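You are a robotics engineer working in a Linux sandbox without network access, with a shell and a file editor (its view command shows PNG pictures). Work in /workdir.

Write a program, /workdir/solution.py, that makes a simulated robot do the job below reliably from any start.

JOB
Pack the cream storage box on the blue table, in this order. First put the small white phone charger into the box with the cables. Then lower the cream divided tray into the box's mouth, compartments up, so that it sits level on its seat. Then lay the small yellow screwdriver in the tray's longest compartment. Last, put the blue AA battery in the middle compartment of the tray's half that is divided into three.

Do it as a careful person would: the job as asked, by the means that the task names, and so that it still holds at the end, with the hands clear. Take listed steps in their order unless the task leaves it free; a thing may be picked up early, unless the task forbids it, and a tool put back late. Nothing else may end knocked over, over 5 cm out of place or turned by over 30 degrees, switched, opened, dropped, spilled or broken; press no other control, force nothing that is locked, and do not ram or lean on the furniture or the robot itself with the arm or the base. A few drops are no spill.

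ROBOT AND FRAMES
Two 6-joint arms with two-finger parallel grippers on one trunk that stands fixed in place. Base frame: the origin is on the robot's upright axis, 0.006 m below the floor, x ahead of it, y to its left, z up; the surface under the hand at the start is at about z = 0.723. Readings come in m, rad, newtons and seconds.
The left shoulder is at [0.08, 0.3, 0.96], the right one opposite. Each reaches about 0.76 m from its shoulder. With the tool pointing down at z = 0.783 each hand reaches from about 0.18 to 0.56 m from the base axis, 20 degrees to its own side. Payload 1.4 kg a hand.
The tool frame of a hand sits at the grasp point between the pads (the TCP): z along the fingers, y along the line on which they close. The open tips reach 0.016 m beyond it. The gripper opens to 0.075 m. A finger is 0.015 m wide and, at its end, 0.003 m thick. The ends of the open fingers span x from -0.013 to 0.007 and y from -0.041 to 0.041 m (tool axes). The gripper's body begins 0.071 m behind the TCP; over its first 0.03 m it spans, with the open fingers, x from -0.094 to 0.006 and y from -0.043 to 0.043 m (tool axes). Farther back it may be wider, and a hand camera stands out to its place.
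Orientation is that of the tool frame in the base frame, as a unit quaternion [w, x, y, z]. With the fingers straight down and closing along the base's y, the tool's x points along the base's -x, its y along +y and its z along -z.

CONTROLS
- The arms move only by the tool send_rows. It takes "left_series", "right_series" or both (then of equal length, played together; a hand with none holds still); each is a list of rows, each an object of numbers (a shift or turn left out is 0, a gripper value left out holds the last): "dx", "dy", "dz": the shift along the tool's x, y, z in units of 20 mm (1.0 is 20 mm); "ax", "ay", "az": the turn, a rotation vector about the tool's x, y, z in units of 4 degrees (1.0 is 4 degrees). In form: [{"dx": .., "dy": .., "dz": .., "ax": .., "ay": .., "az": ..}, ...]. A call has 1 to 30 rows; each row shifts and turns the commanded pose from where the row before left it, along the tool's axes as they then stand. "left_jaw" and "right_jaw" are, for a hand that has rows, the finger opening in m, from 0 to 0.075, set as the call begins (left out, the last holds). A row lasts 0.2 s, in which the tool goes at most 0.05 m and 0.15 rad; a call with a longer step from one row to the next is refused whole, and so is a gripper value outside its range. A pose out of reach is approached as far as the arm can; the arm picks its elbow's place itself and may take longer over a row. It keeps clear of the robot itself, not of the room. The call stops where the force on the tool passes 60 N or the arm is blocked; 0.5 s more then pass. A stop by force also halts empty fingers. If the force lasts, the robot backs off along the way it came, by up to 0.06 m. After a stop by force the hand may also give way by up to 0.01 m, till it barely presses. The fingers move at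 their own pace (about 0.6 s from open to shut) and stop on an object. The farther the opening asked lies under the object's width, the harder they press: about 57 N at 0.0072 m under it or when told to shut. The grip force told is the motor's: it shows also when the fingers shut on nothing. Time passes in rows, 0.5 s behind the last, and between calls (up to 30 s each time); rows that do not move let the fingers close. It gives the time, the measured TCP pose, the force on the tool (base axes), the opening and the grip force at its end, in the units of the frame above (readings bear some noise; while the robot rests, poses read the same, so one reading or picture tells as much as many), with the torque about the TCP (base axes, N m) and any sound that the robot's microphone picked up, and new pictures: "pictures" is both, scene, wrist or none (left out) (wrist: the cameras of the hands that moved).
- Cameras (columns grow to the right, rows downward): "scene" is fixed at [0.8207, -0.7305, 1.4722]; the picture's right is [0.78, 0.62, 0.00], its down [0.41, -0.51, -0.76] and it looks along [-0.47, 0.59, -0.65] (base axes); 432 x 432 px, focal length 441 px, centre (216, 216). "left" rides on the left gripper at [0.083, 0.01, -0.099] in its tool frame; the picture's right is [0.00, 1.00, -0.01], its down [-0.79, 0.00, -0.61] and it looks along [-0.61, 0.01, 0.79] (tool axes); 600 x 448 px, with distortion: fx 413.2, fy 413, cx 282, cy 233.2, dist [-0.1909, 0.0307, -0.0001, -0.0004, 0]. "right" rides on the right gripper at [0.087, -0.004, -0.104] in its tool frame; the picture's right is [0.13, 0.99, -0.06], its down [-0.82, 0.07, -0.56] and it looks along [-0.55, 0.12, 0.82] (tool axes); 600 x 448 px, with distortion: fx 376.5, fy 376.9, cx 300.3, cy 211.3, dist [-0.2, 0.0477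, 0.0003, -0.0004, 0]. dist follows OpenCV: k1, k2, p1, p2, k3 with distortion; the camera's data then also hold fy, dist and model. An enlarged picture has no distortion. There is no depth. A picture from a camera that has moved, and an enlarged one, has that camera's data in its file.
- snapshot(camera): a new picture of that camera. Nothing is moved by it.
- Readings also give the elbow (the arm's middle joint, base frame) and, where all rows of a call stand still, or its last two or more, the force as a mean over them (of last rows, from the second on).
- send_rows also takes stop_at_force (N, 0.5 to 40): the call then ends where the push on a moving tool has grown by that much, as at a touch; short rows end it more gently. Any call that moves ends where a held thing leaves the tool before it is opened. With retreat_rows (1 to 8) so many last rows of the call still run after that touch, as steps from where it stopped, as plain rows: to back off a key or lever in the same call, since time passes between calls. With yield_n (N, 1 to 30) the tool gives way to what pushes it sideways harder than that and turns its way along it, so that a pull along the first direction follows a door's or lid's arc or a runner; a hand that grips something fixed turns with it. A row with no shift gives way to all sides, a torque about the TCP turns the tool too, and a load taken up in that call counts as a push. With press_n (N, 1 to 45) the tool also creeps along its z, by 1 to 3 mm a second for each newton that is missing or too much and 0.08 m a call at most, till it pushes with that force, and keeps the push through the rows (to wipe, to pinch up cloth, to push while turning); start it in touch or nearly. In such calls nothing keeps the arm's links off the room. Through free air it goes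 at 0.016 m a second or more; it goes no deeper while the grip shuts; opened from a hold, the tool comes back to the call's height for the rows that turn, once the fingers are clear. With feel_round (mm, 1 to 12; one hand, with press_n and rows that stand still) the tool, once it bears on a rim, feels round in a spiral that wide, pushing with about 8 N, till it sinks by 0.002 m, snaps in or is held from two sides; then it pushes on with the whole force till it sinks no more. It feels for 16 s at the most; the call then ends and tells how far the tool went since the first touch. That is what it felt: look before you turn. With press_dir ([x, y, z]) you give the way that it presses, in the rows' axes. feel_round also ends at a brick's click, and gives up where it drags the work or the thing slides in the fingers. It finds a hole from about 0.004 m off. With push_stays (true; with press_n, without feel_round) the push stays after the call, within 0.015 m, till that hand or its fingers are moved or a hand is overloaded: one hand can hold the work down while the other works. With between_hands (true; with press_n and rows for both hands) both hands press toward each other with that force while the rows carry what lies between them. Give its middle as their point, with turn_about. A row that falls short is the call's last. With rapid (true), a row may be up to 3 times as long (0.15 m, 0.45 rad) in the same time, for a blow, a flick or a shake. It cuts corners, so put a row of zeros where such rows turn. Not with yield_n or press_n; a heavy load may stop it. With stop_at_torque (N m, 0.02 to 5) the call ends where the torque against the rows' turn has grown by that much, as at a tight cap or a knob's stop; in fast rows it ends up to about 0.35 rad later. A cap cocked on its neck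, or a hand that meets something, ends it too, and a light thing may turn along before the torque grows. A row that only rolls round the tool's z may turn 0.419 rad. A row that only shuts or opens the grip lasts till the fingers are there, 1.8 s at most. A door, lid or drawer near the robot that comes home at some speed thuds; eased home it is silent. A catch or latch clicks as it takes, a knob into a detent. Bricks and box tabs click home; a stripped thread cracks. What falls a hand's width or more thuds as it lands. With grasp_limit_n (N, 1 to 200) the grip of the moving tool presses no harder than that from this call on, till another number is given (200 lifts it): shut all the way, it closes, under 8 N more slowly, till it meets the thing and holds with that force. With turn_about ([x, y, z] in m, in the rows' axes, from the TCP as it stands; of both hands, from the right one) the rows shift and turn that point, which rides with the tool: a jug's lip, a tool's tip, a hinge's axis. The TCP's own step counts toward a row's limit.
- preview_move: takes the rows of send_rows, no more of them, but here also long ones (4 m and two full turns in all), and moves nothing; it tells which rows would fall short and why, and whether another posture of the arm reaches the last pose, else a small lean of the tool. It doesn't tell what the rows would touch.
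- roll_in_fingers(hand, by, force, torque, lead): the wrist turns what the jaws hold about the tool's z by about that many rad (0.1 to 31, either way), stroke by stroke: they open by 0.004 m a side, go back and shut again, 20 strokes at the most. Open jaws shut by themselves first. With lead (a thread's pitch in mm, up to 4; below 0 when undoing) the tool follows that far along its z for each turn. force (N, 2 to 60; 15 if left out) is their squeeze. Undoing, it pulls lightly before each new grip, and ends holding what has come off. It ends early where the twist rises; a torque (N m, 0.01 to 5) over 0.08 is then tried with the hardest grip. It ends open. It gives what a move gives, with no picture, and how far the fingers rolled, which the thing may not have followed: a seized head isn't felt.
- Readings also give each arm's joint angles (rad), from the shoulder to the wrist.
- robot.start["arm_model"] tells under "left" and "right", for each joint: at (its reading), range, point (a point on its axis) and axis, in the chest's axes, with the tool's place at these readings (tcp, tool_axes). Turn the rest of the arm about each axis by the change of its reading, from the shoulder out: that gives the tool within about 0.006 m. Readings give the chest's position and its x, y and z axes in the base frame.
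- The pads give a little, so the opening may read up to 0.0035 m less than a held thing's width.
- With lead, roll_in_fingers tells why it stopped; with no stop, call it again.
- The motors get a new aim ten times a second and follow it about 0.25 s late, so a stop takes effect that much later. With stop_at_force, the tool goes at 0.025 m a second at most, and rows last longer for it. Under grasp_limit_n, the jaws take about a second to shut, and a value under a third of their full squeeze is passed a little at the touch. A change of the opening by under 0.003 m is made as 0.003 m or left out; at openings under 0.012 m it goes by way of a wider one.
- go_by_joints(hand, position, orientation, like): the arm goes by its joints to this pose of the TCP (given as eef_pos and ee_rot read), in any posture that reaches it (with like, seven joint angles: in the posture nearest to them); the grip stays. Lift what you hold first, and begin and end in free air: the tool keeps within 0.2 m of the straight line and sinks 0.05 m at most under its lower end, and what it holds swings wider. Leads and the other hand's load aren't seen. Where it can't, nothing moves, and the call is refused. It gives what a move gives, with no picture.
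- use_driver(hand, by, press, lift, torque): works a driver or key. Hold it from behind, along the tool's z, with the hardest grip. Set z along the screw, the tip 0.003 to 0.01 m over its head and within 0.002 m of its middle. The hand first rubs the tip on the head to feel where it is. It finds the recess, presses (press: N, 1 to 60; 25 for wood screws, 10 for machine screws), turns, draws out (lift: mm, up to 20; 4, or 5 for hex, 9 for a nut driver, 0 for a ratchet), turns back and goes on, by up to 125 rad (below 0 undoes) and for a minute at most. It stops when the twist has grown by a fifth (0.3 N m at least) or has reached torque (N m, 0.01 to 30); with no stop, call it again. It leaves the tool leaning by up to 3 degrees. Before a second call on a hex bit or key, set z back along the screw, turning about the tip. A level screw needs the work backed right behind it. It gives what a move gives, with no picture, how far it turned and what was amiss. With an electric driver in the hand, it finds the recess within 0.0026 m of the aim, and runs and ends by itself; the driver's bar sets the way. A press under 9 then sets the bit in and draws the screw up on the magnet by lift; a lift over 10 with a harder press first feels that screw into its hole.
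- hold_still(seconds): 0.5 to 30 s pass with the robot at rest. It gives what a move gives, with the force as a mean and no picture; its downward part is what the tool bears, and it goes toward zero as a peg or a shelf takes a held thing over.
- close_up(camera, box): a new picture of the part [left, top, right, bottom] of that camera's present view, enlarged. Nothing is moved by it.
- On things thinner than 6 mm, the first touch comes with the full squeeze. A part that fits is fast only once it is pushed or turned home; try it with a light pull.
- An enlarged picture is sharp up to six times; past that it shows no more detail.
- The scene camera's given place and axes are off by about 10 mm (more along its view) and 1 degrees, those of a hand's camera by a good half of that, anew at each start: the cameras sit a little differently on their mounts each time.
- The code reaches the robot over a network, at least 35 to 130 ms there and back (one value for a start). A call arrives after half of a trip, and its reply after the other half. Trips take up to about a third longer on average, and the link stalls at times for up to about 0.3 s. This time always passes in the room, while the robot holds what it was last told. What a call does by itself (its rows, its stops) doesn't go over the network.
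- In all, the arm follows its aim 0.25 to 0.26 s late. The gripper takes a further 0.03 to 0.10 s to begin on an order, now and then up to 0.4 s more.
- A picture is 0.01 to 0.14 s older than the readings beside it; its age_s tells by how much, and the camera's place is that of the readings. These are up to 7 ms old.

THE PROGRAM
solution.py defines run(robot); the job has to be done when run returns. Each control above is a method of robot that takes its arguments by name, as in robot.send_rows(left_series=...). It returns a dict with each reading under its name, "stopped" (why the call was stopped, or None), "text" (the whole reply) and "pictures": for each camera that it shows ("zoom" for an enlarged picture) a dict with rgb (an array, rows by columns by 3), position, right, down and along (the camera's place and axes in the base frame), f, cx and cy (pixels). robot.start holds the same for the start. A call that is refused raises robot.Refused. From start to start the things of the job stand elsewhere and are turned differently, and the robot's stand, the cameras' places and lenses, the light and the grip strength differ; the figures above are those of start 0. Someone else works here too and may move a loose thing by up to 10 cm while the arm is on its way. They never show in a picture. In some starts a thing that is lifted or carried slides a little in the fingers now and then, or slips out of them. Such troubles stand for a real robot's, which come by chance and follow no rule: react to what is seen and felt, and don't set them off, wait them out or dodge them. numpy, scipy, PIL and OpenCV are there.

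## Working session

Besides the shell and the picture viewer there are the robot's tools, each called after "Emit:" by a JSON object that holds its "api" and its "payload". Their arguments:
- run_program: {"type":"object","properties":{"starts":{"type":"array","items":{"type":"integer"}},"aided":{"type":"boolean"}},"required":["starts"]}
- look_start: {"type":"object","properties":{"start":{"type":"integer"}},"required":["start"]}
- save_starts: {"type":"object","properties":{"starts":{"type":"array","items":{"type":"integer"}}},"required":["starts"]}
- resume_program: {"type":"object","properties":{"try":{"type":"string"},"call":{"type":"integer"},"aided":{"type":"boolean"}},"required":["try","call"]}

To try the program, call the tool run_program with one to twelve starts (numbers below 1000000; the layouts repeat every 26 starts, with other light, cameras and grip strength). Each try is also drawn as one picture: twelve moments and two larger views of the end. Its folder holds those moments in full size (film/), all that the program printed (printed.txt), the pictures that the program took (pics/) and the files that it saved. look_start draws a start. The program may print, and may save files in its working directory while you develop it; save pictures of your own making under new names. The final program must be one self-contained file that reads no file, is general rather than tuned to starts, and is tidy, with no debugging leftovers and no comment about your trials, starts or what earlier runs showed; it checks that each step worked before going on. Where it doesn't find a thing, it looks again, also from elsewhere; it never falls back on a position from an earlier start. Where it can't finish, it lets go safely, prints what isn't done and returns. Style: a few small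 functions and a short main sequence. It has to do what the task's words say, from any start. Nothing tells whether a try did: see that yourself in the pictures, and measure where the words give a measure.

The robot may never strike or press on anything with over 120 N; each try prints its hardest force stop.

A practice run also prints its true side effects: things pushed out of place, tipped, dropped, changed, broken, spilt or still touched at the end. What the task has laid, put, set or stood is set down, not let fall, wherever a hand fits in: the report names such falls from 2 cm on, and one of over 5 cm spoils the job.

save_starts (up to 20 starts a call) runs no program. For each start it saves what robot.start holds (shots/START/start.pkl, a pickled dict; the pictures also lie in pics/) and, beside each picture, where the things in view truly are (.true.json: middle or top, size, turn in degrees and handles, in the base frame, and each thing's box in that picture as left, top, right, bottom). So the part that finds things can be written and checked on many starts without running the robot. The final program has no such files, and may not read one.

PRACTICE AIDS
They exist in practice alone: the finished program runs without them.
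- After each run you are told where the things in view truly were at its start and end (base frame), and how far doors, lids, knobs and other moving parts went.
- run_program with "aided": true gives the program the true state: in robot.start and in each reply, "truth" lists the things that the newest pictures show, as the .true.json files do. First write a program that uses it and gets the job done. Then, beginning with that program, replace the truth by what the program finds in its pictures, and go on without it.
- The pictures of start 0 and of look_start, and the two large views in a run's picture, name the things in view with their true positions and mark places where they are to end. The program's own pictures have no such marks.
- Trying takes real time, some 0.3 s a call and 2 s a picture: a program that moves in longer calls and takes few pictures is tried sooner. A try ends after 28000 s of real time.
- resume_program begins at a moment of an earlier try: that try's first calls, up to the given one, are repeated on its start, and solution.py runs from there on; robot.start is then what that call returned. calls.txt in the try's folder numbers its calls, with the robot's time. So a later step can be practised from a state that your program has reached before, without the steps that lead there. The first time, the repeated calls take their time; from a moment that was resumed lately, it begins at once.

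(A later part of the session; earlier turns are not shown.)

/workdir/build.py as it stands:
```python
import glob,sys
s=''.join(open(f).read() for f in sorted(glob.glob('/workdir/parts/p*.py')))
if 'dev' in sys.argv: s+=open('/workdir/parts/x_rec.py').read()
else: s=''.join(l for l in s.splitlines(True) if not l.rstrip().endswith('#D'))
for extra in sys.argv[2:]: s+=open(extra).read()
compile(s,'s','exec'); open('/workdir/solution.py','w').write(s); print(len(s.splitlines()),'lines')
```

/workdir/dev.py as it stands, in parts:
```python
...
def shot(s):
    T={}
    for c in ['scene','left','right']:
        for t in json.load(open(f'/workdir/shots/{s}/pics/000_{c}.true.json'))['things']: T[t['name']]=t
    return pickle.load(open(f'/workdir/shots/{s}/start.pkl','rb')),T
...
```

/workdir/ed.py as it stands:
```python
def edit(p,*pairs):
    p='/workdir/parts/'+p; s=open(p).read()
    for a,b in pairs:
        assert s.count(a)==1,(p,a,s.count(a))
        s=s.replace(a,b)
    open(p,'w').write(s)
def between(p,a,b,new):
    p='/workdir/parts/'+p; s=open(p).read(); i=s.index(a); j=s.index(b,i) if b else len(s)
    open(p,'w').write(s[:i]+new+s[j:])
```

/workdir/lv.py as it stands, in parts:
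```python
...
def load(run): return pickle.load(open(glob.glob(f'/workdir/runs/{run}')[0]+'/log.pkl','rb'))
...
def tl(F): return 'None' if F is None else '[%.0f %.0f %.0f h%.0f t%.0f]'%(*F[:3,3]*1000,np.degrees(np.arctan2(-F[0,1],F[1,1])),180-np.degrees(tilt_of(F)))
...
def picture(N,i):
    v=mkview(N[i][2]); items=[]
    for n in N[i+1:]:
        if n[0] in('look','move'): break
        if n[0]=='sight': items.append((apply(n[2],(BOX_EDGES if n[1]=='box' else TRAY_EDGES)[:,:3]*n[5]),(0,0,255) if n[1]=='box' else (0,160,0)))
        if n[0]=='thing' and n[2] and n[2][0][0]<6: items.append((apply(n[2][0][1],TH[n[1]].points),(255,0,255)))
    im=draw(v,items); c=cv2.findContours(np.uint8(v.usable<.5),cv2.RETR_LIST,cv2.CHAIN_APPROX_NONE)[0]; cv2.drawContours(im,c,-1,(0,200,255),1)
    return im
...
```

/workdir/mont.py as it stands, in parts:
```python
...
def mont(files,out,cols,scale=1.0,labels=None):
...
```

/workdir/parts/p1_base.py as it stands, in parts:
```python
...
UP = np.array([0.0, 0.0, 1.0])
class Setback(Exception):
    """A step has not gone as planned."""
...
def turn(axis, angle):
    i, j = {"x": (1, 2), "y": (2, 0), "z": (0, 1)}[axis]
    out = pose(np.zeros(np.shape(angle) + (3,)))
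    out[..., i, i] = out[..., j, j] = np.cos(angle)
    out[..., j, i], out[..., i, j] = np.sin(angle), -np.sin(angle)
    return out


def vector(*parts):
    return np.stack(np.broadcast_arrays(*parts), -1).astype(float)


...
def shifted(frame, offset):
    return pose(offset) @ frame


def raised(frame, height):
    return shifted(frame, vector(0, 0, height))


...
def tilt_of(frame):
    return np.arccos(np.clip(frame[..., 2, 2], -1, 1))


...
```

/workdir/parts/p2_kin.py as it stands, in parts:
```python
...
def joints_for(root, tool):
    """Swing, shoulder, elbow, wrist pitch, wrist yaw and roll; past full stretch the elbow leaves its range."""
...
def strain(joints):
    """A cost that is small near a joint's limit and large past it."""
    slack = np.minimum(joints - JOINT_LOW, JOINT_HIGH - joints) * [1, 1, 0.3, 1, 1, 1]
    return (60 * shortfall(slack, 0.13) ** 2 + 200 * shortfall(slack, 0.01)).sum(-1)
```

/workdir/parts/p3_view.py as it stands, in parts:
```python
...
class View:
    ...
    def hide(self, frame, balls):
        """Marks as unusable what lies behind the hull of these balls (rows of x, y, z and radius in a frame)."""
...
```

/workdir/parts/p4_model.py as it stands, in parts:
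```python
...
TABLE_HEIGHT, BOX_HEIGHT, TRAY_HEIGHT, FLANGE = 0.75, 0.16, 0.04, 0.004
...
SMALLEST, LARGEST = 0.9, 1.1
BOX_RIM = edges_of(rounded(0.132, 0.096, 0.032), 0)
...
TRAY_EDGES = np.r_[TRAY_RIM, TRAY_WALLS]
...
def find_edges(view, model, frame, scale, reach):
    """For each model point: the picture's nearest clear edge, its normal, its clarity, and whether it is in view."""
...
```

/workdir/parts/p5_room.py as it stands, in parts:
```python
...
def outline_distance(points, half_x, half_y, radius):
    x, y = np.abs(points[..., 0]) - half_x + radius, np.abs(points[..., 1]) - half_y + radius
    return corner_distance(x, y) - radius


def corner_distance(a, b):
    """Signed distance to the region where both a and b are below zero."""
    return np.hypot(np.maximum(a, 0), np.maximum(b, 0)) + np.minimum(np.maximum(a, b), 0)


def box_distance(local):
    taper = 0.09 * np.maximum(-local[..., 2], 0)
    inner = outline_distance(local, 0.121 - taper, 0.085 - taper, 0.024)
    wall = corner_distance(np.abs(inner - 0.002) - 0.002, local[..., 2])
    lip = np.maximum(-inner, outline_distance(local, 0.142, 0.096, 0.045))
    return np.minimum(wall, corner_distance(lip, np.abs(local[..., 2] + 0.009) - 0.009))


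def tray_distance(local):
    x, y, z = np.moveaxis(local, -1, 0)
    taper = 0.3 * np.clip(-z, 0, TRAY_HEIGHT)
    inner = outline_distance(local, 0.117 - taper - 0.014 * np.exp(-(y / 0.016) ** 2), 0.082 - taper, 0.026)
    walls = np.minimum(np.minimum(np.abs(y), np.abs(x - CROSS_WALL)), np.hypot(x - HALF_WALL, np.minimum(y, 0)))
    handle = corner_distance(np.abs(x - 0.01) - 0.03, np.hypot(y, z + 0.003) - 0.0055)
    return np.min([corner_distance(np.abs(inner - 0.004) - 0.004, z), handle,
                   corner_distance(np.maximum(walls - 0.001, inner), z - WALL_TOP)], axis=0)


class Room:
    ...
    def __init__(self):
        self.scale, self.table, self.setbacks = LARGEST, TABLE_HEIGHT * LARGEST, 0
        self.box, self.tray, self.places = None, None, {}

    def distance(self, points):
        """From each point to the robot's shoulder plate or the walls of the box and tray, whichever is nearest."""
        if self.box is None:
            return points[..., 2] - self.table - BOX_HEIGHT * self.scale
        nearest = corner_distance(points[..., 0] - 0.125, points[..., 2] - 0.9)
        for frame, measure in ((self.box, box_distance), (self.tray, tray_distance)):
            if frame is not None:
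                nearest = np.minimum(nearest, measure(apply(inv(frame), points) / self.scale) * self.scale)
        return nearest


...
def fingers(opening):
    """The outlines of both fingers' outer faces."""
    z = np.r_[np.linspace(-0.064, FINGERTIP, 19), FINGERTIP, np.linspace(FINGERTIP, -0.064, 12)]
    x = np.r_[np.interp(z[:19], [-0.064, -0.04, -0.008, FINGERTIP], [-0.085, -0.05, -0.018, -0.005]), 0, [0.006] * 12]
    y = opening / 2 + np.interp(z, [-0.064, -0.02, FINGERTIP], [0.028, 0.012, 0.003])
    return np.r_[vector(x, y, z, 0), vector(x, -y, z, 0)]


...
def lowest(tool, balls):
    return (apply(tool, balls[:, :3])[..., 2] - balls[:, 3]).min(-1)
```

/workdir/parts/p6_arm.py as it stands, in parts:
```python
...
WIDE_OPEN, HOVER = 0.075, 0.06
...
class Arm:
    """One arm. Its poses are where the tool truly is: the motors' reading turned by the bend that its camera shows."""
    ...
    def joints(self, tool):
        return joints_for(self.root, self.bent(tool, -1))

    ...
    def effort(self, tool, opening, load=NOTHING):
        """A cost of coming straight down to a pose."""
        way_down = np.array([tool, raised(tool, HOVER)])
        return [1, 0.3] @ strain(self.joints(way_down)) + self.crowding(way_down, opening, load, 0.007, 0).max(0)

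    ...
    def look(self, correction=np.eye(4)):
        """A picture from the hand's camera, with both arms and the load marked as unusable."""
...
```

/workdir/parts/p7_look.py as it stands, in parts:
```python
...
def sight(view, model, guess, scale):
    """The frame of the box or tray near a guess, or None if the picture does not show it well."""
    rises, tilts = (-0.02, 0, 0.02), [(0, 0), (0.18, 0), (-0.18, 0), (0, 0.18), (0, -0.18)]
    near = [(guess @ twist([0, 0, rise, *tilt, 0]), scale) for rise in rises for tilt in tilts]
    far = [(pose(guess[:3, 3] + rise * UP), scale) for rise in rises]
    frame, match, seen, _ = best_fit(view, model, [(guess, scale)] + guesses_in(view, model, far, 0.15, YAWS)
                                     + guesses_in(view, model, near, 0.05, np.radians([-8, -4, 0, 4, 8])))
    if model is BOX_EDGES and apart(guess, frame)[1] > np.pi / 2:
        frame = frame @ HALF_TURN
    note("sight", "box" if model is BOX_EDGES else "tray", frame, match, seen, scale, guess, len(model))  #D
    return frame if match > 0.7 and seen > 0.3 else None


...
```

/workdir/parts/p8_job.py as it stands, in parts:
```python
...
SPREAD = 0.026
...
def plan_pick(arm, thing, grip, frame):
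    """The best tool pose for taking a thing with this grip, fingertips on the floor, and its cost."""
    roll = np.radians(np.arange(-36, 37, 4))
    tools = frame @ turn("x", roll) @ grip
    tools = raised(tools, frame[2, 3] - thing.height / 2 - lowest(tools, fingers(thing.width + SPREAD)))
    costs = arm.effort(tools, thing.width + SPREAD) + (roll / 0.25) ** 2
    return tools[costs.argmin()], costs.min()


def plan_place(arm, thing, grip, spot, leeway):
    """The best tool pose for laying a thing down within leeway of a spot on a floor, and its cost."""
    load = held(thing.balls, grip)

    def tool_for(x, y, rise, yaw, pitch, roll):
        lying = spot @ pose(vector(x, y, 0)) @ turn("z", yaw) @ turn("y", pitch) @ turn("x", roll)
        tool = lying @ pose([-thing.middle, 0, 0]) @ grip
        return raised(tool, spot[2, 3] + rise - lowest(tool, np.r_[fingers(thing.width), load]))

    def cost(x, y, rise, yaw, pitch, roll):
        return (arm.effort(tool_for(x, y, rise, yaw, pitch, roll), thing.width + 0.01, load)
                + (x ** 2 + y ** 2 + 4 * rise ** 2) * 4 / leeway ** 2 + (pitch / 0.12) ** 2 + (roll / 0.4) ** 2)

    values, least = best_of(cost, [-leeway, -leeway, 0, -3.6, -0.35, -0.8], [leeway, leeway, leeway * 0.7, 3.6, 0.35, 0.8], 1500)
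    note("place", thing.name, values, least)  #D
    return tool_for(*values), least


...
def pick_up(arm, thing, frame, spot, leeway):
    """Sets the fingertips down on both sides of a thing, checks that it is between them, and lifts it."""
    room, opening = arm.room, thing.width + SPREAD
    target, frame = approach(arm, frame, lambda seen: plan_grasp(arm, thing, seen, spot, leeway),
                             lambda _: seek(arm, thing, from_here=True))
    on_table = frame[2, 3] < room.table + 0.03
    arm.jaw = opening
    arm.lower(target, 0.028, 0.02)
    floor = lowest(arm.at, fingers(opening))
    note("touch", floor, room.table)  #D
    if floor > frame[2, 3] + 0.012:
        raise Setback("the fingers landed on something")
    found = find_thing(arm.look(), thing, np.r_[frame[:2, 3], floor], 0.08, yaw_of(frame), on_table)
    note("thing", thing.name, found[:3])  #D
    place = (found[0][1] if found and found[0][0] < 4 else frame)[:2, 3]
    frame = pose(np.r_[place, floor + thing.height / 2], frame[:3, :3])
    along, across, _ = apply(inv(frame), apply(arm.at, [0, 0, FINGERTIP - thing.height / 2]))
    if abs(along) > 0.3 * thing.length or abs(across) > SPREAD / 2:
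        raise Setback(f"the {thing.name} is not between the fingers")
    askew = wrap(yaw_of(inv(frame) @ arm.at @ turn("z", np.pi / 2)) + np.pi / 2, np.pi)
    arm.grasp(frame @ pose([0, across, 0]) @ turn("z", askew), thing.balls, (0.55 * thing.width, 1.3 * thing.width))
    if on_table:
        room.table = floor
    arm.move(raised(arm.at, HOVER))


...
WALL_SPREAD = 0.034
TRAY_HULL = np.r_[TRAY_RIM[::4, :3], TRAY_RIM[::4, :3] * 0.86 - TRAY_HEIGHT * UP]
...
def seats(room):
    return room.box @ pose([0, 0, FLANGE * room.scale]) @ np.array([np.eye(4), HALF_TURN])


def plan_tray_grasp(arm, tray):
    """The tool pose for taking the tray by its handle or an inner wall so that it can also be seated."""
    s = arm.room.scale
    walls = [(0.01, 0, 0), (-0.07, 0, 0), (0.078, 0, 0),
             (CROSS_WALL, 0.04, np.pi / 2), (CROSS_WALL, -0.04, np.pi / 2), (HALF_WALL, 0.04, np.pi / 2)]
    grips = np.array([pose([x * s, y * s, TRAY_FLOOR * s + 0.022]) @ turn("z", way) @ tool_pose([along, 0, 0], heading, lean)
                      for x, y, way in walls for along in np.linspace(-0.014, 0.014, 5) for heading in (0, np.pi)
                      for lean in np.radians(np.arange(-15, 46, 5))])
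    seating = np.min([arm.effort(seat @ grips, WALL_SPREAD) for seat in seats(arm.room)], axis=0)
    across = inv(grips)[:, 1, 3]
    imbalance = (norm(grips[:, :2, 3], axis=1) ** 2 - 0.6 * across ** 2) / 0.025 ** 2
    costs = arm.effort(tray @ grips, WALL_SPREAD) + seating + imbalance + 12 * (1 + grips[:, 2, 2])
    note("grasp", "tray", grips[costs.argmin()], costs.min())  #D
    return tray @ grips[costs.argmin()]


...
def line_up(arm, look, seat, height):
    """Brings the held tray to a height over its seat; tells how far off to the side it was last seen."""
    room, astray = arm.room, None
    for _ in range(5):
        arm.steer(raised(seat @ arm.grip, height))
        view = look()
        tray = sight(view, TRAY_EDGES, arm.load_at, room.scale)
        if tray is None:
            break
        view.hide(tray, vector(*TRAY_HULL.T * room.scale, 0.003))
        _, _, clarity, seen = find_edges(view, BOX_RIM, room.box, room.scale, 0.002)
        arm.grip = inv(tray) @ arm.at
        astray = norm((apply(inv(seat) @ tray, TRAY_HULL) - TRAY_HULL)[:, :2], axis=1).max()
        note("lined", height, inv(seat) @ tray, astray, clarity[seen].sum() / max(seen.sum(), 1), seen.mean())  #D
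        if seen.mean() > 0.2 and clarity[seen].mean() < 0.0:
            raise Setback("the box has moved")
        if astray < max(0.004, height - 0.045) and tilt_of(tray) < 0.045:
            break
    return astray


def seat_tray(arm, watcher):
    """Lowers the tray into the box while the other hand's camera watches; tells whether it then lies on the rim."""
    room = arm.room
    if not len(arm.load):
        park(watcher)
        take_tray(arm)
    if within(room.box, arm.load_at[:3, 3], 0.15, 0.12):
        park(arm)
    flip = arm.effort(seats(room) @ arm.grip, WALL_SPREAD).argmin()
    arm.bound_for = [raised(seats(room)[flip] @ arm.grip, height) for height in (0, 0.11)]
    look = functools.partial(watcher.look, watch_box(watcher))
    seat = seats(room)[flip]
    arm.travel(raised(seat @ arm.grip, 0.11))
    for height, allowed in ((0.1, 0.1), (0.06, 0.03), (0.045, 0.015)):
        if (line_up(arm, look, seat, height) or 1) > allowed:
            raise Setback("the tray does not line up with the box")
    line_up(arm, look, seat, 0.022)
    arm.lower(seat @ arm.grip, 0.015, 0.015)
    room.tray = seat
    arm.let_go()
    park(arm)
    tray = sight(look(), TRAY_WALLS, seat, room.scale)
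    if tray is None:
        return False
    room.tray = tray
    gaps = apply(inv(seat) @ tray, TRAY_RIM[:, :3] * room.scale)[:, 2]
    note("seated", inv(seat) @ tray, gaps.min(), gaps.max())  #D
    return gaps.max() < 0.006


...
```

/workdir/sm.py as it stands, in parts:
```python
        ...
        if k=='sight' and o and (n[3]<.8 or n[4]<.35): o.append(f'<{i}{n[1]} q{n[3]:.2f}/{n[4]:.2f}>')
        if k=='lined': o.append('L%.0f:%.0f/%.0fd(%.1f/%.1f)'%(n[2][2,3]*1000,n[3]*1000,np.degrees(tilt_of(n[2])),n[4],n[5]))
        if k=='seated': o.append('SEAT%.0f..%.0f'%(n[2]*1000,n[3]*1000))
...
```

View /workdir/v/a.png

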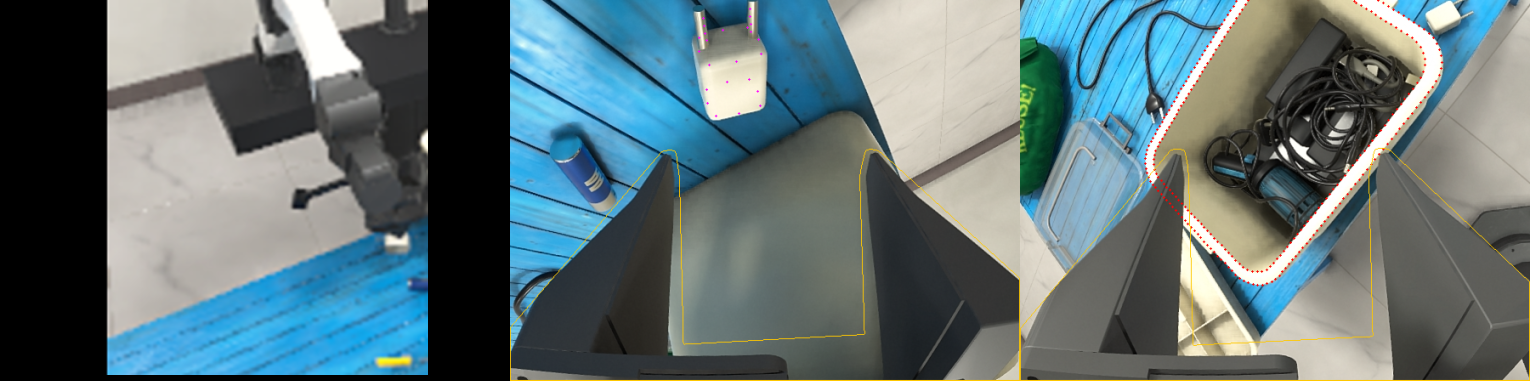

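```bash
cd /workdir && cat > t13.py <<'EOF'
from lv import *
for run in ['010_start6','010_start8','010_start9','010_start10','010_start11','009_start7','009_start2']:
    N=load(run)
    for name,root in (('right',[.06,-.3,.96]),('left',[.06,.3,.96])):
        M=[n for n in N if n[0]=='move' and n[1]==name]
        q=joints_for(np.array(root),np.array([n[3] for n in M])); c=joints_for(np.array(root),np.array([n[4] for n in M]))
        load_=np.array([0<n[5]<.012 for n in M])[1:]
        lead=np.degrees(c-q)[1:]; dq=np.degrees(np.diff(q,axis=0))
        sel=load_ if name=='left' else np.ones(len(lead),bool)
        f=lambda a: '%5.2f±%.2f'%(np.median(a),np.subtract(*np.percentile(a,[80,20]))/2) if len(a) else '    -     '
        print(run[4:],name[0],' | '.join(f(lead[sel&(dq[:,j]>.25),j])+f(lead[sel&(dq[:,j]<-.25),j]) for j in range(6)))
EOF
python t13.py; python lv.py 010_start8 150:200 m | grep -E " l |lined" | cut -c1-100; python lv.py 010_start10 136:175 m | grep -E " l |lined" | cut -c1-100
```

```text
start6 r  0.21±0.08-0.30±0.16 |  0.60±0.30-0.73±0.34 |  0.34±0.31-0.01±0.47 | -0.14±0.27-0.44±0.28 |  0.29±0.13-0.37±0.30 |  0.18±0.22-0.20±0.19
start6 l     -     -0.40±0.01 | -0.64±0.46-1.58±0.86 |  0.30±0.47 0.58±1.02 | -1.28±0.36-1.11±0.33 | -0.25±0.10-0.75±0.00 |  0.28±0.01-0.21±0.09
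start8 r  0.23±0.10-0.27±0.10 |  0.41±0.21-0.69±0.40 |  0.26±0.33-0.21±0.42 |  0.25±0.39-0.27±0.28 |  0.37±0.13-0.23±0.18 |  0.31±0.15-0.28±0.13
start8 l     -     -0.14±0.06 | -0.14±0.26-0.42±0.69 |  0.29±1.53 0.30±0.58 |  0.68±2.56-1.17±3.02 |  0.18±0.15-0.24±0.26 |  0.03±0.43 0.13±0.70
start9 r  0.19±0.12-0.32±0.10 |  0.30±0.27-1.28±0.35 |  0.64±0.38 0.40±0.57 | -0.13±0.21-0.47±0.29 |  0.38±0.14-0.19±0.23 |  0.25±0.19-0.20±0.20
start9 l     -     -0.13±0.04 |  0.49±0.40 0.07±0.36 | -0.29±0.95-0.59±0.38 |  0.29±0.56-0.16±0.38 |  0.34±0.08-0.58±0.12 |  0.08±0.04 0.02±0.00
start10 r  0.27±0.09-0.27±0.16 |  0.33±0.34-0.96±0.36 |  0.64±0.41 0.45±0.43 | -0.16±0.31-0.40±0.32 |  0.25±0.14-0.25±0.17 |  0.08±0.24-0.21±0.11
start10 l     -     -0.05±0.02 |  0.21±0.33-1.14±0.78 |  1.17±0.40 0.27±0.54 |  2.55±0.97-0.60±0.74 |  0.49±0.12 0.01±0.17 |  0.53±0.03-0.21±0.06
start11 r  0.13±0.05-0.25±0.02 |  1.06±0.22-0.55±0.26 | -0.13±0.29-0.47±0.47 | -0.05±0.36-0.16±0.29 |  0.30±0.13-0.42±0.12 |  0.24±0.15-0.22±0.11
start11 l  0.22±0.06-0.09±0.06 |  0.40±0.18-1.06±0.16 | -0.50±0.33-0.24±0.00 | -0.61±0.00-1.33±0.27 |  0.56±0.12 0.10±0.01 |  0.06±0.05-0.26±0.05
start7 r  0.29±0.08-0.17±0.05 |  0.89±0.66-0.11±0.79 | -0.56±0.83-0.31±1.17 |  0.29±0.76 0.25±0.72 |  0.30±0.16-0.24±0.21 |  0.10±0.13-0.34±0.12
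start7 l  0.32±0.00-0.15±0.00 |  0.16±0.15-0.74±0.17 | -0.52±0.14 0.28±0.15 | -1.42±0.00-0.50±0.26 |  0.02±0.03 0.19±0.00 |     -     -0.21±0.29
start2 r  0.20±0.10-0.20±0.08 |  0.77±0.30-0.55±0.40 | -0.04±0.29-0.26±0.45 |  0.06±0.34-0.38±0.36 |  0.39±0.24-0.07±0.22 |  0.12±0.09-0.21±0.18
start2 l  0.11±0.03-0.19±0.04 | -1.08±0.11-1.89±0.25 |  0.34±0.42 1.24±0.13 | -1.89±0.10-2.27±0.39 | -0.01±0.20-0.30±0.00 | -0.23±0.13-0.30±0.18
152 l 30r [527 113 1078 h-20 t29] lag [25.1 -6.7 12. ] 6.7 o9.9 t170  
153 l 21r [466 -18 1035 h-87 t31] lag [ 7.3 -2.2 -0.1] 1.7 o9.9 t174  
154 l 2r [471 -21 1030 h-88 t31] lag [15.5 -6.1  1.9] 3.8 o9.9 t176  
158 lined 0.1 [21 7 71 y0 t2.1] 0.02275 0.6265 0.462
159 l 3r [466 -32 1005 h-88 t29] lag [10.7 -6.4 -1.5] 2.6 o9.9 t179  
163 lined 0.06 [10 12 46 y-1 t1.6] 0.01762 0.902 0.2222
164 l 1r [472 -35 1015 h-88 t30] lag [12.9 -7.4  3.5] 3.6 o9.9 t181  
168 lined 0.06 [8 7 57 y-0 t1.5] 0.01067 0.6281 0.3275
169 l 2r [473 -36 998 h-88 t28] lag [11.1 -6.4  4. ] 3.2 o9.7 t184  
173 lined 0.045 [6 6 41 y0 t0.6] 0.009253 0.8419 0.2222
174 l 1r [473 -35 995 h-88 t28] lag [ 8.5 -3.8  1.3] 2.1 o9.7 t186  
178 lined 0.045 [7 7 38 y0 t1.5] 0.01055 0.8823 0.2164
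179 l 1r [472 -34 994 h-88 t28] lag [ 5.4  0.5 -2.8] 1.4 o9.7 t189  
183 lined 0.045 [7 7 38 y0 t1.5] 0.01058 0.8751 0.2164
184 l 1r [470 -37 1001 h-88 t30] lag [2.  1.3 0.2] 0.9 o9.9 t191  
188 lined 0.045 [5 8 45 y0 t2.5] 0.01167 0.7609 0.2222
189 l 2r [475 -40 1000 h-88 t30] lag [-1.7  2.1 -0.9] 0.7 o9.9 t194  
193 lined 0.045 [2 4 43 y0 t1.5] 0.005575 0.4293 0.4152
194 l 3r [476 -41 970 h-88 t29] lag [ -4.5   4.2 -10.2] 2.8 o9.7 t197  
198 lined 0.022 [-2 -1 13 y-0 t1.7] 0.003136 0.6578 0.4269
199 l 2r [475 -39 969 h-87 t30] lag [ -4.7   4.  -11.1] 3.0 o9.7 t200  
138 l 28r [423 -42 1027 h-20 t23] lag [ 7.1 -8.1 -5.7] 1.6 o1.3 t161  
139 l 1r [426 -43 1036 h-19 t25] lag [  9.6 -10.6   2.3] 3.2 o1.3 t161  
143 lined 0.1 [-0 -11 98 y2 t4.8] 0.01873 0.6014 0.2281
144 l 2r [426 -46 1036 h-21 t25] lag [ 13.3 -10.7   2.2] 3.8 o1.3 t164  
148 lined 0.1 [-3 -12 98 y1 t5.3] 0.01869 0.5647 0.2281
149 l 1r [426 -49 1039 h-22 t25] lag [ 13.1 -12.7   5.3] 4.4 o1.3 t166  
153 lined 0.1 [-6 -13 100 y-0 t5.7] 0.01929 0.5789 0.2222
154 l 1r [425 -48 1038 h-22 t25] lag [ 12.1 -11.5   6.3] 4.2 o1.3 t169  
158 lined 0.1 [-6 -12 100 y-0 t5.2] 0.01777 0.5563 0.2222
159 l 1r [426 -47 1038 h-22 t25] lag [ 12.2 -11.6   7.8] 4.5 o1.3 t171  
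163 lined 0.1 [-6 -12 100 y-0 t5.2] 0.01789 0.5578 0.2222
164 l 5r [406 -29 983 h-22 t16] lag [-1.1 -0.6 -7.2] 1.4 o1.3 t174  
168 lined 0.06 [4 8 50 y-0 t5.4] 0.01309 0.5213 0.1462
169 l 4r [412 -36 991 h-22 t21] lag [-1.9 -0.7 -8. ] 1.4 o1.3 t177  
173 lined 0.06 [1 -0 58 y0 t0.5] 0.0019 0.5446 0.1579
174 l 2r [412 -36 980 h-22 t21] lag [-1.4  0.7 -7. ] 1.6 o1.3 t180  
```

```bash
cd /workdir && python - <<'EOF'
from lv import *
for run,I in (('010_start8',[146,147,149,152,153,154,155,164,194]),('010_start10',[132,133,135,138,139,140,144,145,159,160,164,165])):
    N=load(run)
    for i in I:
        n=N[i]
        if n[0]!='move': continue
        root=np.array([.06,.3 if n[1]=='left' else -.3,.96])
        q,c=joints_for(root,n[3]),joints_for(root,n[4])
        print(i,n[1][0],tl(n[3]),q.round(2),np.degrees(c-q).round(1),n[7])
N8,N10=load('010_start8'),load('010_start10')
f=lambda r:[cv2.resize(cv2.imread(x)[0:260,200:520],(600,448)) for x in sorted(glob.glob(f'runs/{r}/film/*')) if 160<int(x.split('_')[-1][:-5])<180][:1]
mont([picture(N8,156),picture(N10,161)]+f('010_start10')+f('010_start8'),'v/a.png',4,.66)
EOF
```

```text
146 r [355 -162 1200 h112 t41] [ 0.68 -0.13  1.25  1.34 -0.22 -1.34] [ 0.3  0.1 -0.  -0.3 -0.2 -0.3] [2.4, 0.0, 4.1]
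147 r [355 -163 1200 h112 t41] [ 0.68 -0.13  1.25  1.34 -0.22 -1.34] [ 0.3  0.1 -0.1 -0.2 -0.2 -0.4] [1.4, -1.0, 0.9]
149 r [355 -163 1200 h112 t41] [ 0.68 -0.13  1.25  1.34 -0.22 -1.34] [ 0.3  0.1 -0.1 -0.2 -0.2 -0.4] [0.2, 0.0, 1.0]
152 l [527 113 1078 h-20 t29] [-0.38  1.02 -0.08  1.7  -0.01 -0.03] [-0.3 -0.3  1.6  5.4 -0.1 -0.1] [-4.8, 1.6, -4.1]
153 l [466 -18 1035 h-87 t31] [-0.6   1.1  -0.06  1.74 -0.4   0.85] [-0.1  0.2 -0.7  2.2 -0.4  0.2] [1.9, -1.6, -1.1]
154 l [471 -21 1030 h-88 t31] [-0.6   1.12 -0.08  1.73 -0.4   0.87] [-0.2 -0.3  0.3  3.6 -0.7 -0.2] [3.3, -3.0, -1.6]
155 r [355 -163 1200 h112 t41] [ 0.68 -0.13  1.25  1.34 -0.22 -1.34] [ 0.3  0.1 -0.1 -0.2 -0.2 -0.4] [1.7, -0.3, 0.9]
164 l [472 -35 1015 h-88 t30] [-0.62  1.16 -0.09  1.71 -0.39  0.85] [-0.3 -0.4  0.8  2.8  0.6 -0.8] [-3.9, 2.8, -3.3]
194 l [476 -41 970 h-88 t29] [-0.63  1.16  0.08  1.56 -0.38  0.84] [-0.2 -1.1  0.3 -1.7  0.2  0.4] [-5.8, 4.5, -4.4]
132 r [337 -160 1166 h88 t37] [ 0.64 -0.15  1.34  1.32 -0.09 -1.02] [ 0.3 -0.3  0.1 -0.3 -0.3 -0.2] [0.6, -1.6, -1.6]
133 r [337 -160 1166 h88 t37] [ 0.64 -0.15  1.34  1.32 -0.09 -1.02] [ 0.4 -0.3  0.  -0.2 -0.4 -0.3] [-0.1, -0.2, -1.3]
135 r [337 -160 1166 h88 t37] [ 0.64 -0.15  1.34  1.32 -0.09 -1.02] [ 0.4 -0.3  0.  -0.2 -0.4 -0.3] [-0.2, -0.2, -1.8]
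138 l [423 -42 1027 h-20 t23] [-0.76  1.02  0.1   1.65  0.14 -0.4 ] [-0.1 -0.7 -0.3  2.5  0.6 -0.1] [0.5, 0.1, -2.7]
139 l [426 -43 1036 h-19 t25] [-0.77  1.01  0.09  1.63  0.15 -0.41] [ 0.  -0.2  0.3  3.2  0.4 -0.1] [3.3, -1.5, -0.8]
140 r [337 -160 1166 h88 t37] [ 0.64 -0.15  1.34  1.32 -0.09 -1.02] [ 0.4 -0.3  0.  -0.2 -0.4 -0.3] [1.2, -1.9, -0.7]
144 l [426 -46 1036 h-21 t25] [-0.77  1.01  0.08  1.63  0.13 -0.39] [-0.1 -0.6  0.7  3.5 -0.4  0.5] [1.2, -0.7, -0.7]
145 r [337 -160 1166 h88 t37] [ 0.64 -0.15  1.34  1.32 -0.09 -1.02] [ 0.4 -0.3  0.  -0.2 -0.4 -0.3] [0.9, -0.9, -1.0]
159 l [426 -47 1038 h-22 t25] [-0.77  1.01  0.08  1.63  0.12 -0.37] [-0.3 -0.   0.9  3.5  0.8 -0. ] [-0.5, 1.0, -1.6]
160 r [337 -160 1166 h88 t37] [ 0.64 -0.15  1.34  1.32 -0.09 -1.02] [ 0.4 -0.3  0.  -0.2 -0.4 -0.3] [1.2, -1.0, -0.3]
164 l [406 -29 983 h-22 t16] [-0.77  0.92  0.46  1.52  0.13 -0.37] [-0.  -1.7  1.5 -1.2  0.5 -0. ] [-1.0, 0.8, -2.0]
165 r [337 -160 1166 h88 t37] [ 0.64 -0.15  1.34  1.32 -0.09 -1.02] [ 0.4 -0.3  0.  -0.2 -0.4 -0.4] [1.1, -0.6, -1.3]
```

View /workdir/v/a.png

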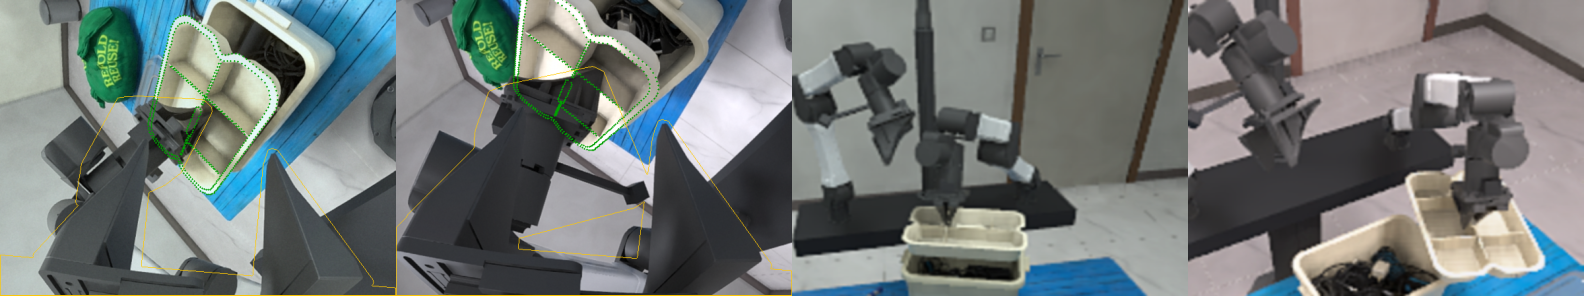

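```bash
cd /workdir && cat > t13.py <<'EOF'
from lv import *
def unbent(N):
    A={}
    for name,y in (('left',.3),('right',-.3)):
        a=Arm.__new__(Arm); a.root=np.array([.06,y,.96]); a.bend=np.zeros(3); A[name]=a
    last=None
    for i,n in enumerate(N):
        if n[0]=='look': last=n[1]
        if n[0]=='level': A[last].bend=np.radians(n[1])
        if n[0]=='move': yield i,n,A[n[1]].joints(n[3]),A[n[1]].joints(n[4])
if __name__=='__main__':
    print(np.array(shot(8)[0]['arm_model']['left']['range']).round(3).tolist())
    for run in ['010_start8','010_start10','010_start9','009_start5','009_start7']:
        k=0
        for i,n,q,c in unbent(load(run)):
            if (c[3]>1.5 or c[2]<.37) and k<9 and n[2]>1: k+=1; print(run[4:],i,n[1][0],n[2],c.round(2),np.degrees(c-q).round(1),' '.join(n[9])[:60])
EOF
python t13.py
```

```text
[[-2.583, 3.019], [-1.536, 2.059], [0.0, 0.0], [0.035, 3.054], [-1.536, 1.536], [0.035, 3.107], [-2.059, 2.059]]
start8 84 r 26 [ 0.5   0.92  0.36  1.52 -0.    1.73] [ 0.2 -0.2  0.4 -0.4  0.1  0.3] 
start8 92 r 8 [ 0.52  0.91  0.36  1.52 -0.    1.75] [ 0.3  2.5 -4.8  2.2 -0.  -0.4] 
start8 118 r 15 [-0.53 -0.09  1.49  1.5   0.07 -0.17] [-0.1 -0.5  0.5  0.  -0.3 -0.2] 
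start8 152 l 30 [-0.36  0.8   0.35  1.52 -0.06 -0.03] [-0.3 -2.8  6.2  3.3 -0.2  0.3] 
start8 153 l 21 [-0.58  0.89  0.35  1.48 -0.46  0.86] [-0.1  1.4 -3.3  3.7 -0.4  0.3] 
start8 154 l 2 [-0.58  0.9   0.35  1.5  -0.47  0.86] [-0.2  0.2 -1.   4.5 -0.7  0. ] 
start8 159 l 3 [-0.61  0.94  0.35  1.48 -0.44  0.85] [-0.1 -0.  -1.1  3.5  0.1 -0.3] 
start8 169 l 2 [-0.61  0.97  0.35  1.45 -0.42  0.84] [-0.2 -1.2  2.5  1.7  0.3 -0.4] 
start8 189 l 2 [-0.61  0.97  0.35  1.37 -0.45  0.84] [-0.1 -0.1  0.3 -0.8 -0.   0. ] 
start10 64 r 24 [ 0.55  0.94  0.36  1.52 -0.03  1.89] [ 0.4  2.  -6.2  2.9 -0.1  0.6] 
start10 72 r 8 [ 0.55  0.94  0.36  1.52 -0.03  1.89] [ 0.3 -0.7  1.8 -1.2 -0.3 -0.2] 
start10 79 r 4 [ 0.6   0.89  0.67  1.52 -0.01  1.89] [ 0.3 -0.3 -0.3 -0.1  0.3 -0.1] 
start10 87 r 6 [ 0.59  0.87  0.68  1.51 -0.01  1.89] [ 0.   0.2  0.6 -0.6  0.1  0.1] 
start10 88 r 30 [ 0.67  1.01  0.36  1.52 -0.05 -0.28] [ 0.3 -1.7  4.1 -2.1 -0.1 -0.3] 
start10 89 r 15 [ 0.69  0.99  0.47  1.52 -0.06 -0.98] [ 0.2 -1.   1.2 -0.7 -0.1 -0.1] 
start10 108 r 28 [-0.53 -0.08  1.48  1.51  0.06 -0.17] [-0.3 -0.3  0.2  0.3  0.4  0. ] 
start10 138 l 28 [-0.77  0.87  0.36  1.52  0.15 -0.41] [-0.1 -0.1 -1.8  3.4  0.6 -0.1] 
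start10 144 l 2 [-0.77  0.86  0.36  1.52  0.13 -0.38] [-0.1 -1.2  1.8  3.  -0.4  0.5] 
start9 136 l 30 [-0.58  0.99  0.36  1.48 -0.13  0.21] [-0.1  1.9 -4.1  2.  -0.2  0. ] 
start9 137 l 17 [-0.72  1.04  0.36  1.42 -0.45  0.91] [-0.2  1.4 -2.5  1.  -0.6  0.2] 
start9 138 l 2 [-0.73  1.06  0.36  1.4  -0.46  0.91] [-0.   0.7 -1.7  0.6 -0.6  0. ] 
start9 143 l 7 [-0.78  1.06  0.36  1.42 -0.29  0.95] [-0.2  1.3 -3.4  1.5  0.2  0.1] 
start9 148 l 4 [-0.79  1.12  0.36  1.35 -0.27  0.94] [-0.3  1.  -1.4  0.2  0.5 -0.2] 
start9 153 l 3 [-0.79  1.16  0.36  1.32 -0.27  0.94] [-0.1  2.3 -4.3  2.   0.3 -0.2] 
start9 178 l 3 [-0.77  1.19  0.36  1.29 -0.27  0.95] [ 0.1  0.9 -1.4  0.4  0.3 -0.2] 
start9 189 l 6 [-0.78  1.13  0.36  1.34 -0.28  0.95] [-0.  -0.  -1.6  0.8  0.  -0.1] 
start5 63 r 30 [ 0.51  0.9   0.36  1.52 -0.04  1.85] [ 0.3  0.7 -1.5  0.6 -0.4  0.4] 
start5 64 r 2 [ 0.51  0.91  0.36  1.52 -0.04  1.85] [ 0.2 -1.4  2.7 -0.3 -0.2  0.4] 
start5 70 r 30 [ 0.52  0.96  0.36  1.52  0.04 -0.34] [ 0.   1.6 -4.9  2.6  0.4 -0.3] 
start5 71 r 22 [ 0.52  0.99  0.36  1.52  0.09 -1.72] [ 0.1 -0.3  1.4 -0.   0.  -0.2] 
start5 79 r 6 [ 0.52  0.99  0.36  1.52  0.09 -1.72] [ 0.   1.2 -2.1  1.1 -0.1  0. ] 
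start5 134 l 30 [-0.56  0.73  0.36  1.52  0.18 -0.29] [-0.2 -1.4  2.8 -3.4  0.1 -0.5] 
start5 135 l 6 [-0.57  0.84  0.36  1.45  0.19 -0.32] [-0.1  0.8 -2.6 -0.4 -0.1 -0.4] 
start5 136 l 2 [-0.57  0.85  0.36  1.41  0.19 -0.32] [-0.1 -0.2 -1.5 -1.1 -0.2 -0.4] 
start5 208 r 22 [ 0.49  0.92  0.36  1.34  0.25 -1.4 ] [ 0.2 -1.1  2.  -1.3 -0.1  0.1] 
start7 32 l 16 [ 0.53 -0.09  1.49  1.51 -0.07  0.17] [ 0.2 -0.8  0.8  0.1  0.4  0. ] 
start7 54 r 30 [0.24 0.98 0.36 1.52 0.18 0.99] [-0.1  0.2 -0.3 -0.1  0.1  0.1] 
start7 75 r 19 [ 0.5   1.07  0.36  0.91 -0.05  1.81] [ 0.4  0.5 -0.2 -0.2 -0.5  0.1] 
start7 83 r 7 [ 0.5   1.07  0.36  0.9  -0.05  1.8 ] [ 0.4 -0.   1.2 -1.  -0.5 -0.3] 
start7 85 r 4 [ 0.53  1.14  0.36  0.91 -0.26  1.98] [ 0.4  1.3 -2.9  1.2 -0.3  0.3] 
start7 86 r 4 [ 0.54  1.21  0.36  0.83 -0.27  1.99] [ 0.5  1.5 -1.7  0.3 -0.5  0.4] 
start7 94 r 6 [ 0.53  1.14  0.36  0.91 -0.26  1.98] [ 0.1 -0.8 -0.5  0.4  0.  -0. ] 
start7 96 r 5 [0.49 1.17 0.36 0.81 0.02 1.75] [-0.2  0.7 -1.5  0.1  0.7 -0.3] 
start7 97 r 4 [0.49 1.24 0.36 0.73 0.03 1.75] [-0.2  1.1 -1.2 -0.6  0.3 -0.4] 
```

```bash
cd /workdir && python - <<'EOF'
from ed import *
between('p5_room.py','def box_distance','def tray_distance','''def box_distance(local, berth):
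    """Seen from outside, the box stands straight down from its lip and grips, and a berth wider."""
    taper = 0.09 * np.maximum(-local[..., 2], 0)
    inner = outline_distance(local, 0.121 - taper, 0.085 - taper, 0.024)
    return corner_distance(np.maximum(-inner, outline_distance(local, 0.142, 0.096, 0.04) - berth), local[..., 2])


''')
edit('p5_room.py',('''        for frame, measure in ((self.box, box_distance), (self.tray, tray_distance)):
''','''        for frame, measure in ((self.box, lambda local: box_distance(local, self.berth)), (self.tray, tray_distance)):
'''),
("self.scale, self.table, self.setbacks = LARGEST, TABLE_HEIGHT * LARGEST, 0","self.scale, self.table, self.berth, self.setbacks = LARGEST, TABLE_HEIGHT * LARGEST, 0.008, 0"))
between('p8_job.py','    roll = np.radians(np.arange(-36','def plan_place','''    roll, skew = (np.radians(grid.ravel()) for grid in np.meshgrid(np.arange(-40, 41, 4), np.arange(-30, 31, 10)))
    tools = frame @ turn("z", skew) @ turn("x", roll) @ grip
    tools = raised(tools, frame[2, 3] - thing.height / 2 - lowest(tools, fingers(thing.width + SPREAD)))
    costs = arm.effort(tools, thing.width + SPREAD) + (roll / 0.25) ** 2 + (skew / 0.2) ** 2
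    return tools[costs.argmin()], costs.min()


''')
edit('p8_job.py',
('''        raise Setback("the fingers landed on something")''','''        room.berth += 0.006
        raise Setback("the hand landed on something")'''),
('''    seating = np.min([arm.effort(seat @ grips, WALL_SPREAD) for seat in seats(arm.room)], axis=0)
''','''    reserve = 0.04 * (arm.room.box[:3, 3] - arm.root) + HOVER * UP
    seating = np.min([arm.effort(seat @ grips, WALL_SPREAD) + 0.2 * strain(arm.joints(shifted(seat @ grips, reserve)))
                      for seat in seats(arm.room)], axis=0)
'''),
('''        view = look()
        tray = sight(view, TRAY_EDGES''','''        tray = sight(look(), TRAY_EDGES'''),
('''        view.hide(tray, vector(*TRAY_HULL.T * room.scale, 0.003))
        _, _, clarity, seen = find_edges(view, BOX_RIM, room.box, room.scale, 0.002)
''',''),
(''', clarity[seen].sum() / max(seen.sum(), 1), seen.mean())  #D
        if seen.mean() > 0.2 and clarity[seen].mean() < 0.0:
            raise Setback("the box has moved")
        if astray < max(0.004, height - 0.045) and tilt_of(tray) < 0.045:''',''')  #D
        if max(astray, 0.1 * tilt_of(tray)) < max(0.005, height - 0.06):'''),
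('''    room, astray = arm.room, None
    for _ in range(5):''','''    astray = np.inf
    for _ in range(3):'''),
("arm.load_at, room.scale)\n        if tray is None:\n            break","arm.load_at, arm.room.scale)\n        if tray is None:\n            break"),
('''((0.1, 0.1), (0.06, 0.03), (0.045, 0.015)):
        if (line_up(arm, look, seat, height) or 1) > allowed:''','''((0.1, 0.1), (0.075, 0.05), (0.06, 0.03), (0.046, 0.015)):
        if line_up(arm, look, seat, height) > allowed:'''),
("line_up(arm, look, seat, 0.022)","line_up(arm, look, seat, 0.025)"),
("return gaps.max() < 0.006","return np.abs(gaps).max() < 0.006"))
edit('p7_look.py',("seen > 0.3 else","seen > 0.25 else"))
EOF
sed -i "s/'L%.0f:%.0f\/%.0fd(%.1f\/%.1f)'%(n\[2\]\[2,3\]\*1000,n\[3\]\*1000,np.degrees(tilt_of(n\[2\])),n\[4\],n\[5\])/'L%.0f:%.0f\/%.0f'%(n[2][2,3]*1000,n[3]*1000,np.degrees(tilt_of(n[2])))/; s/f'\\\\n   {i}G/f'{i}G/" sm.py; python build.py dev
```

```text
1156 lines
```

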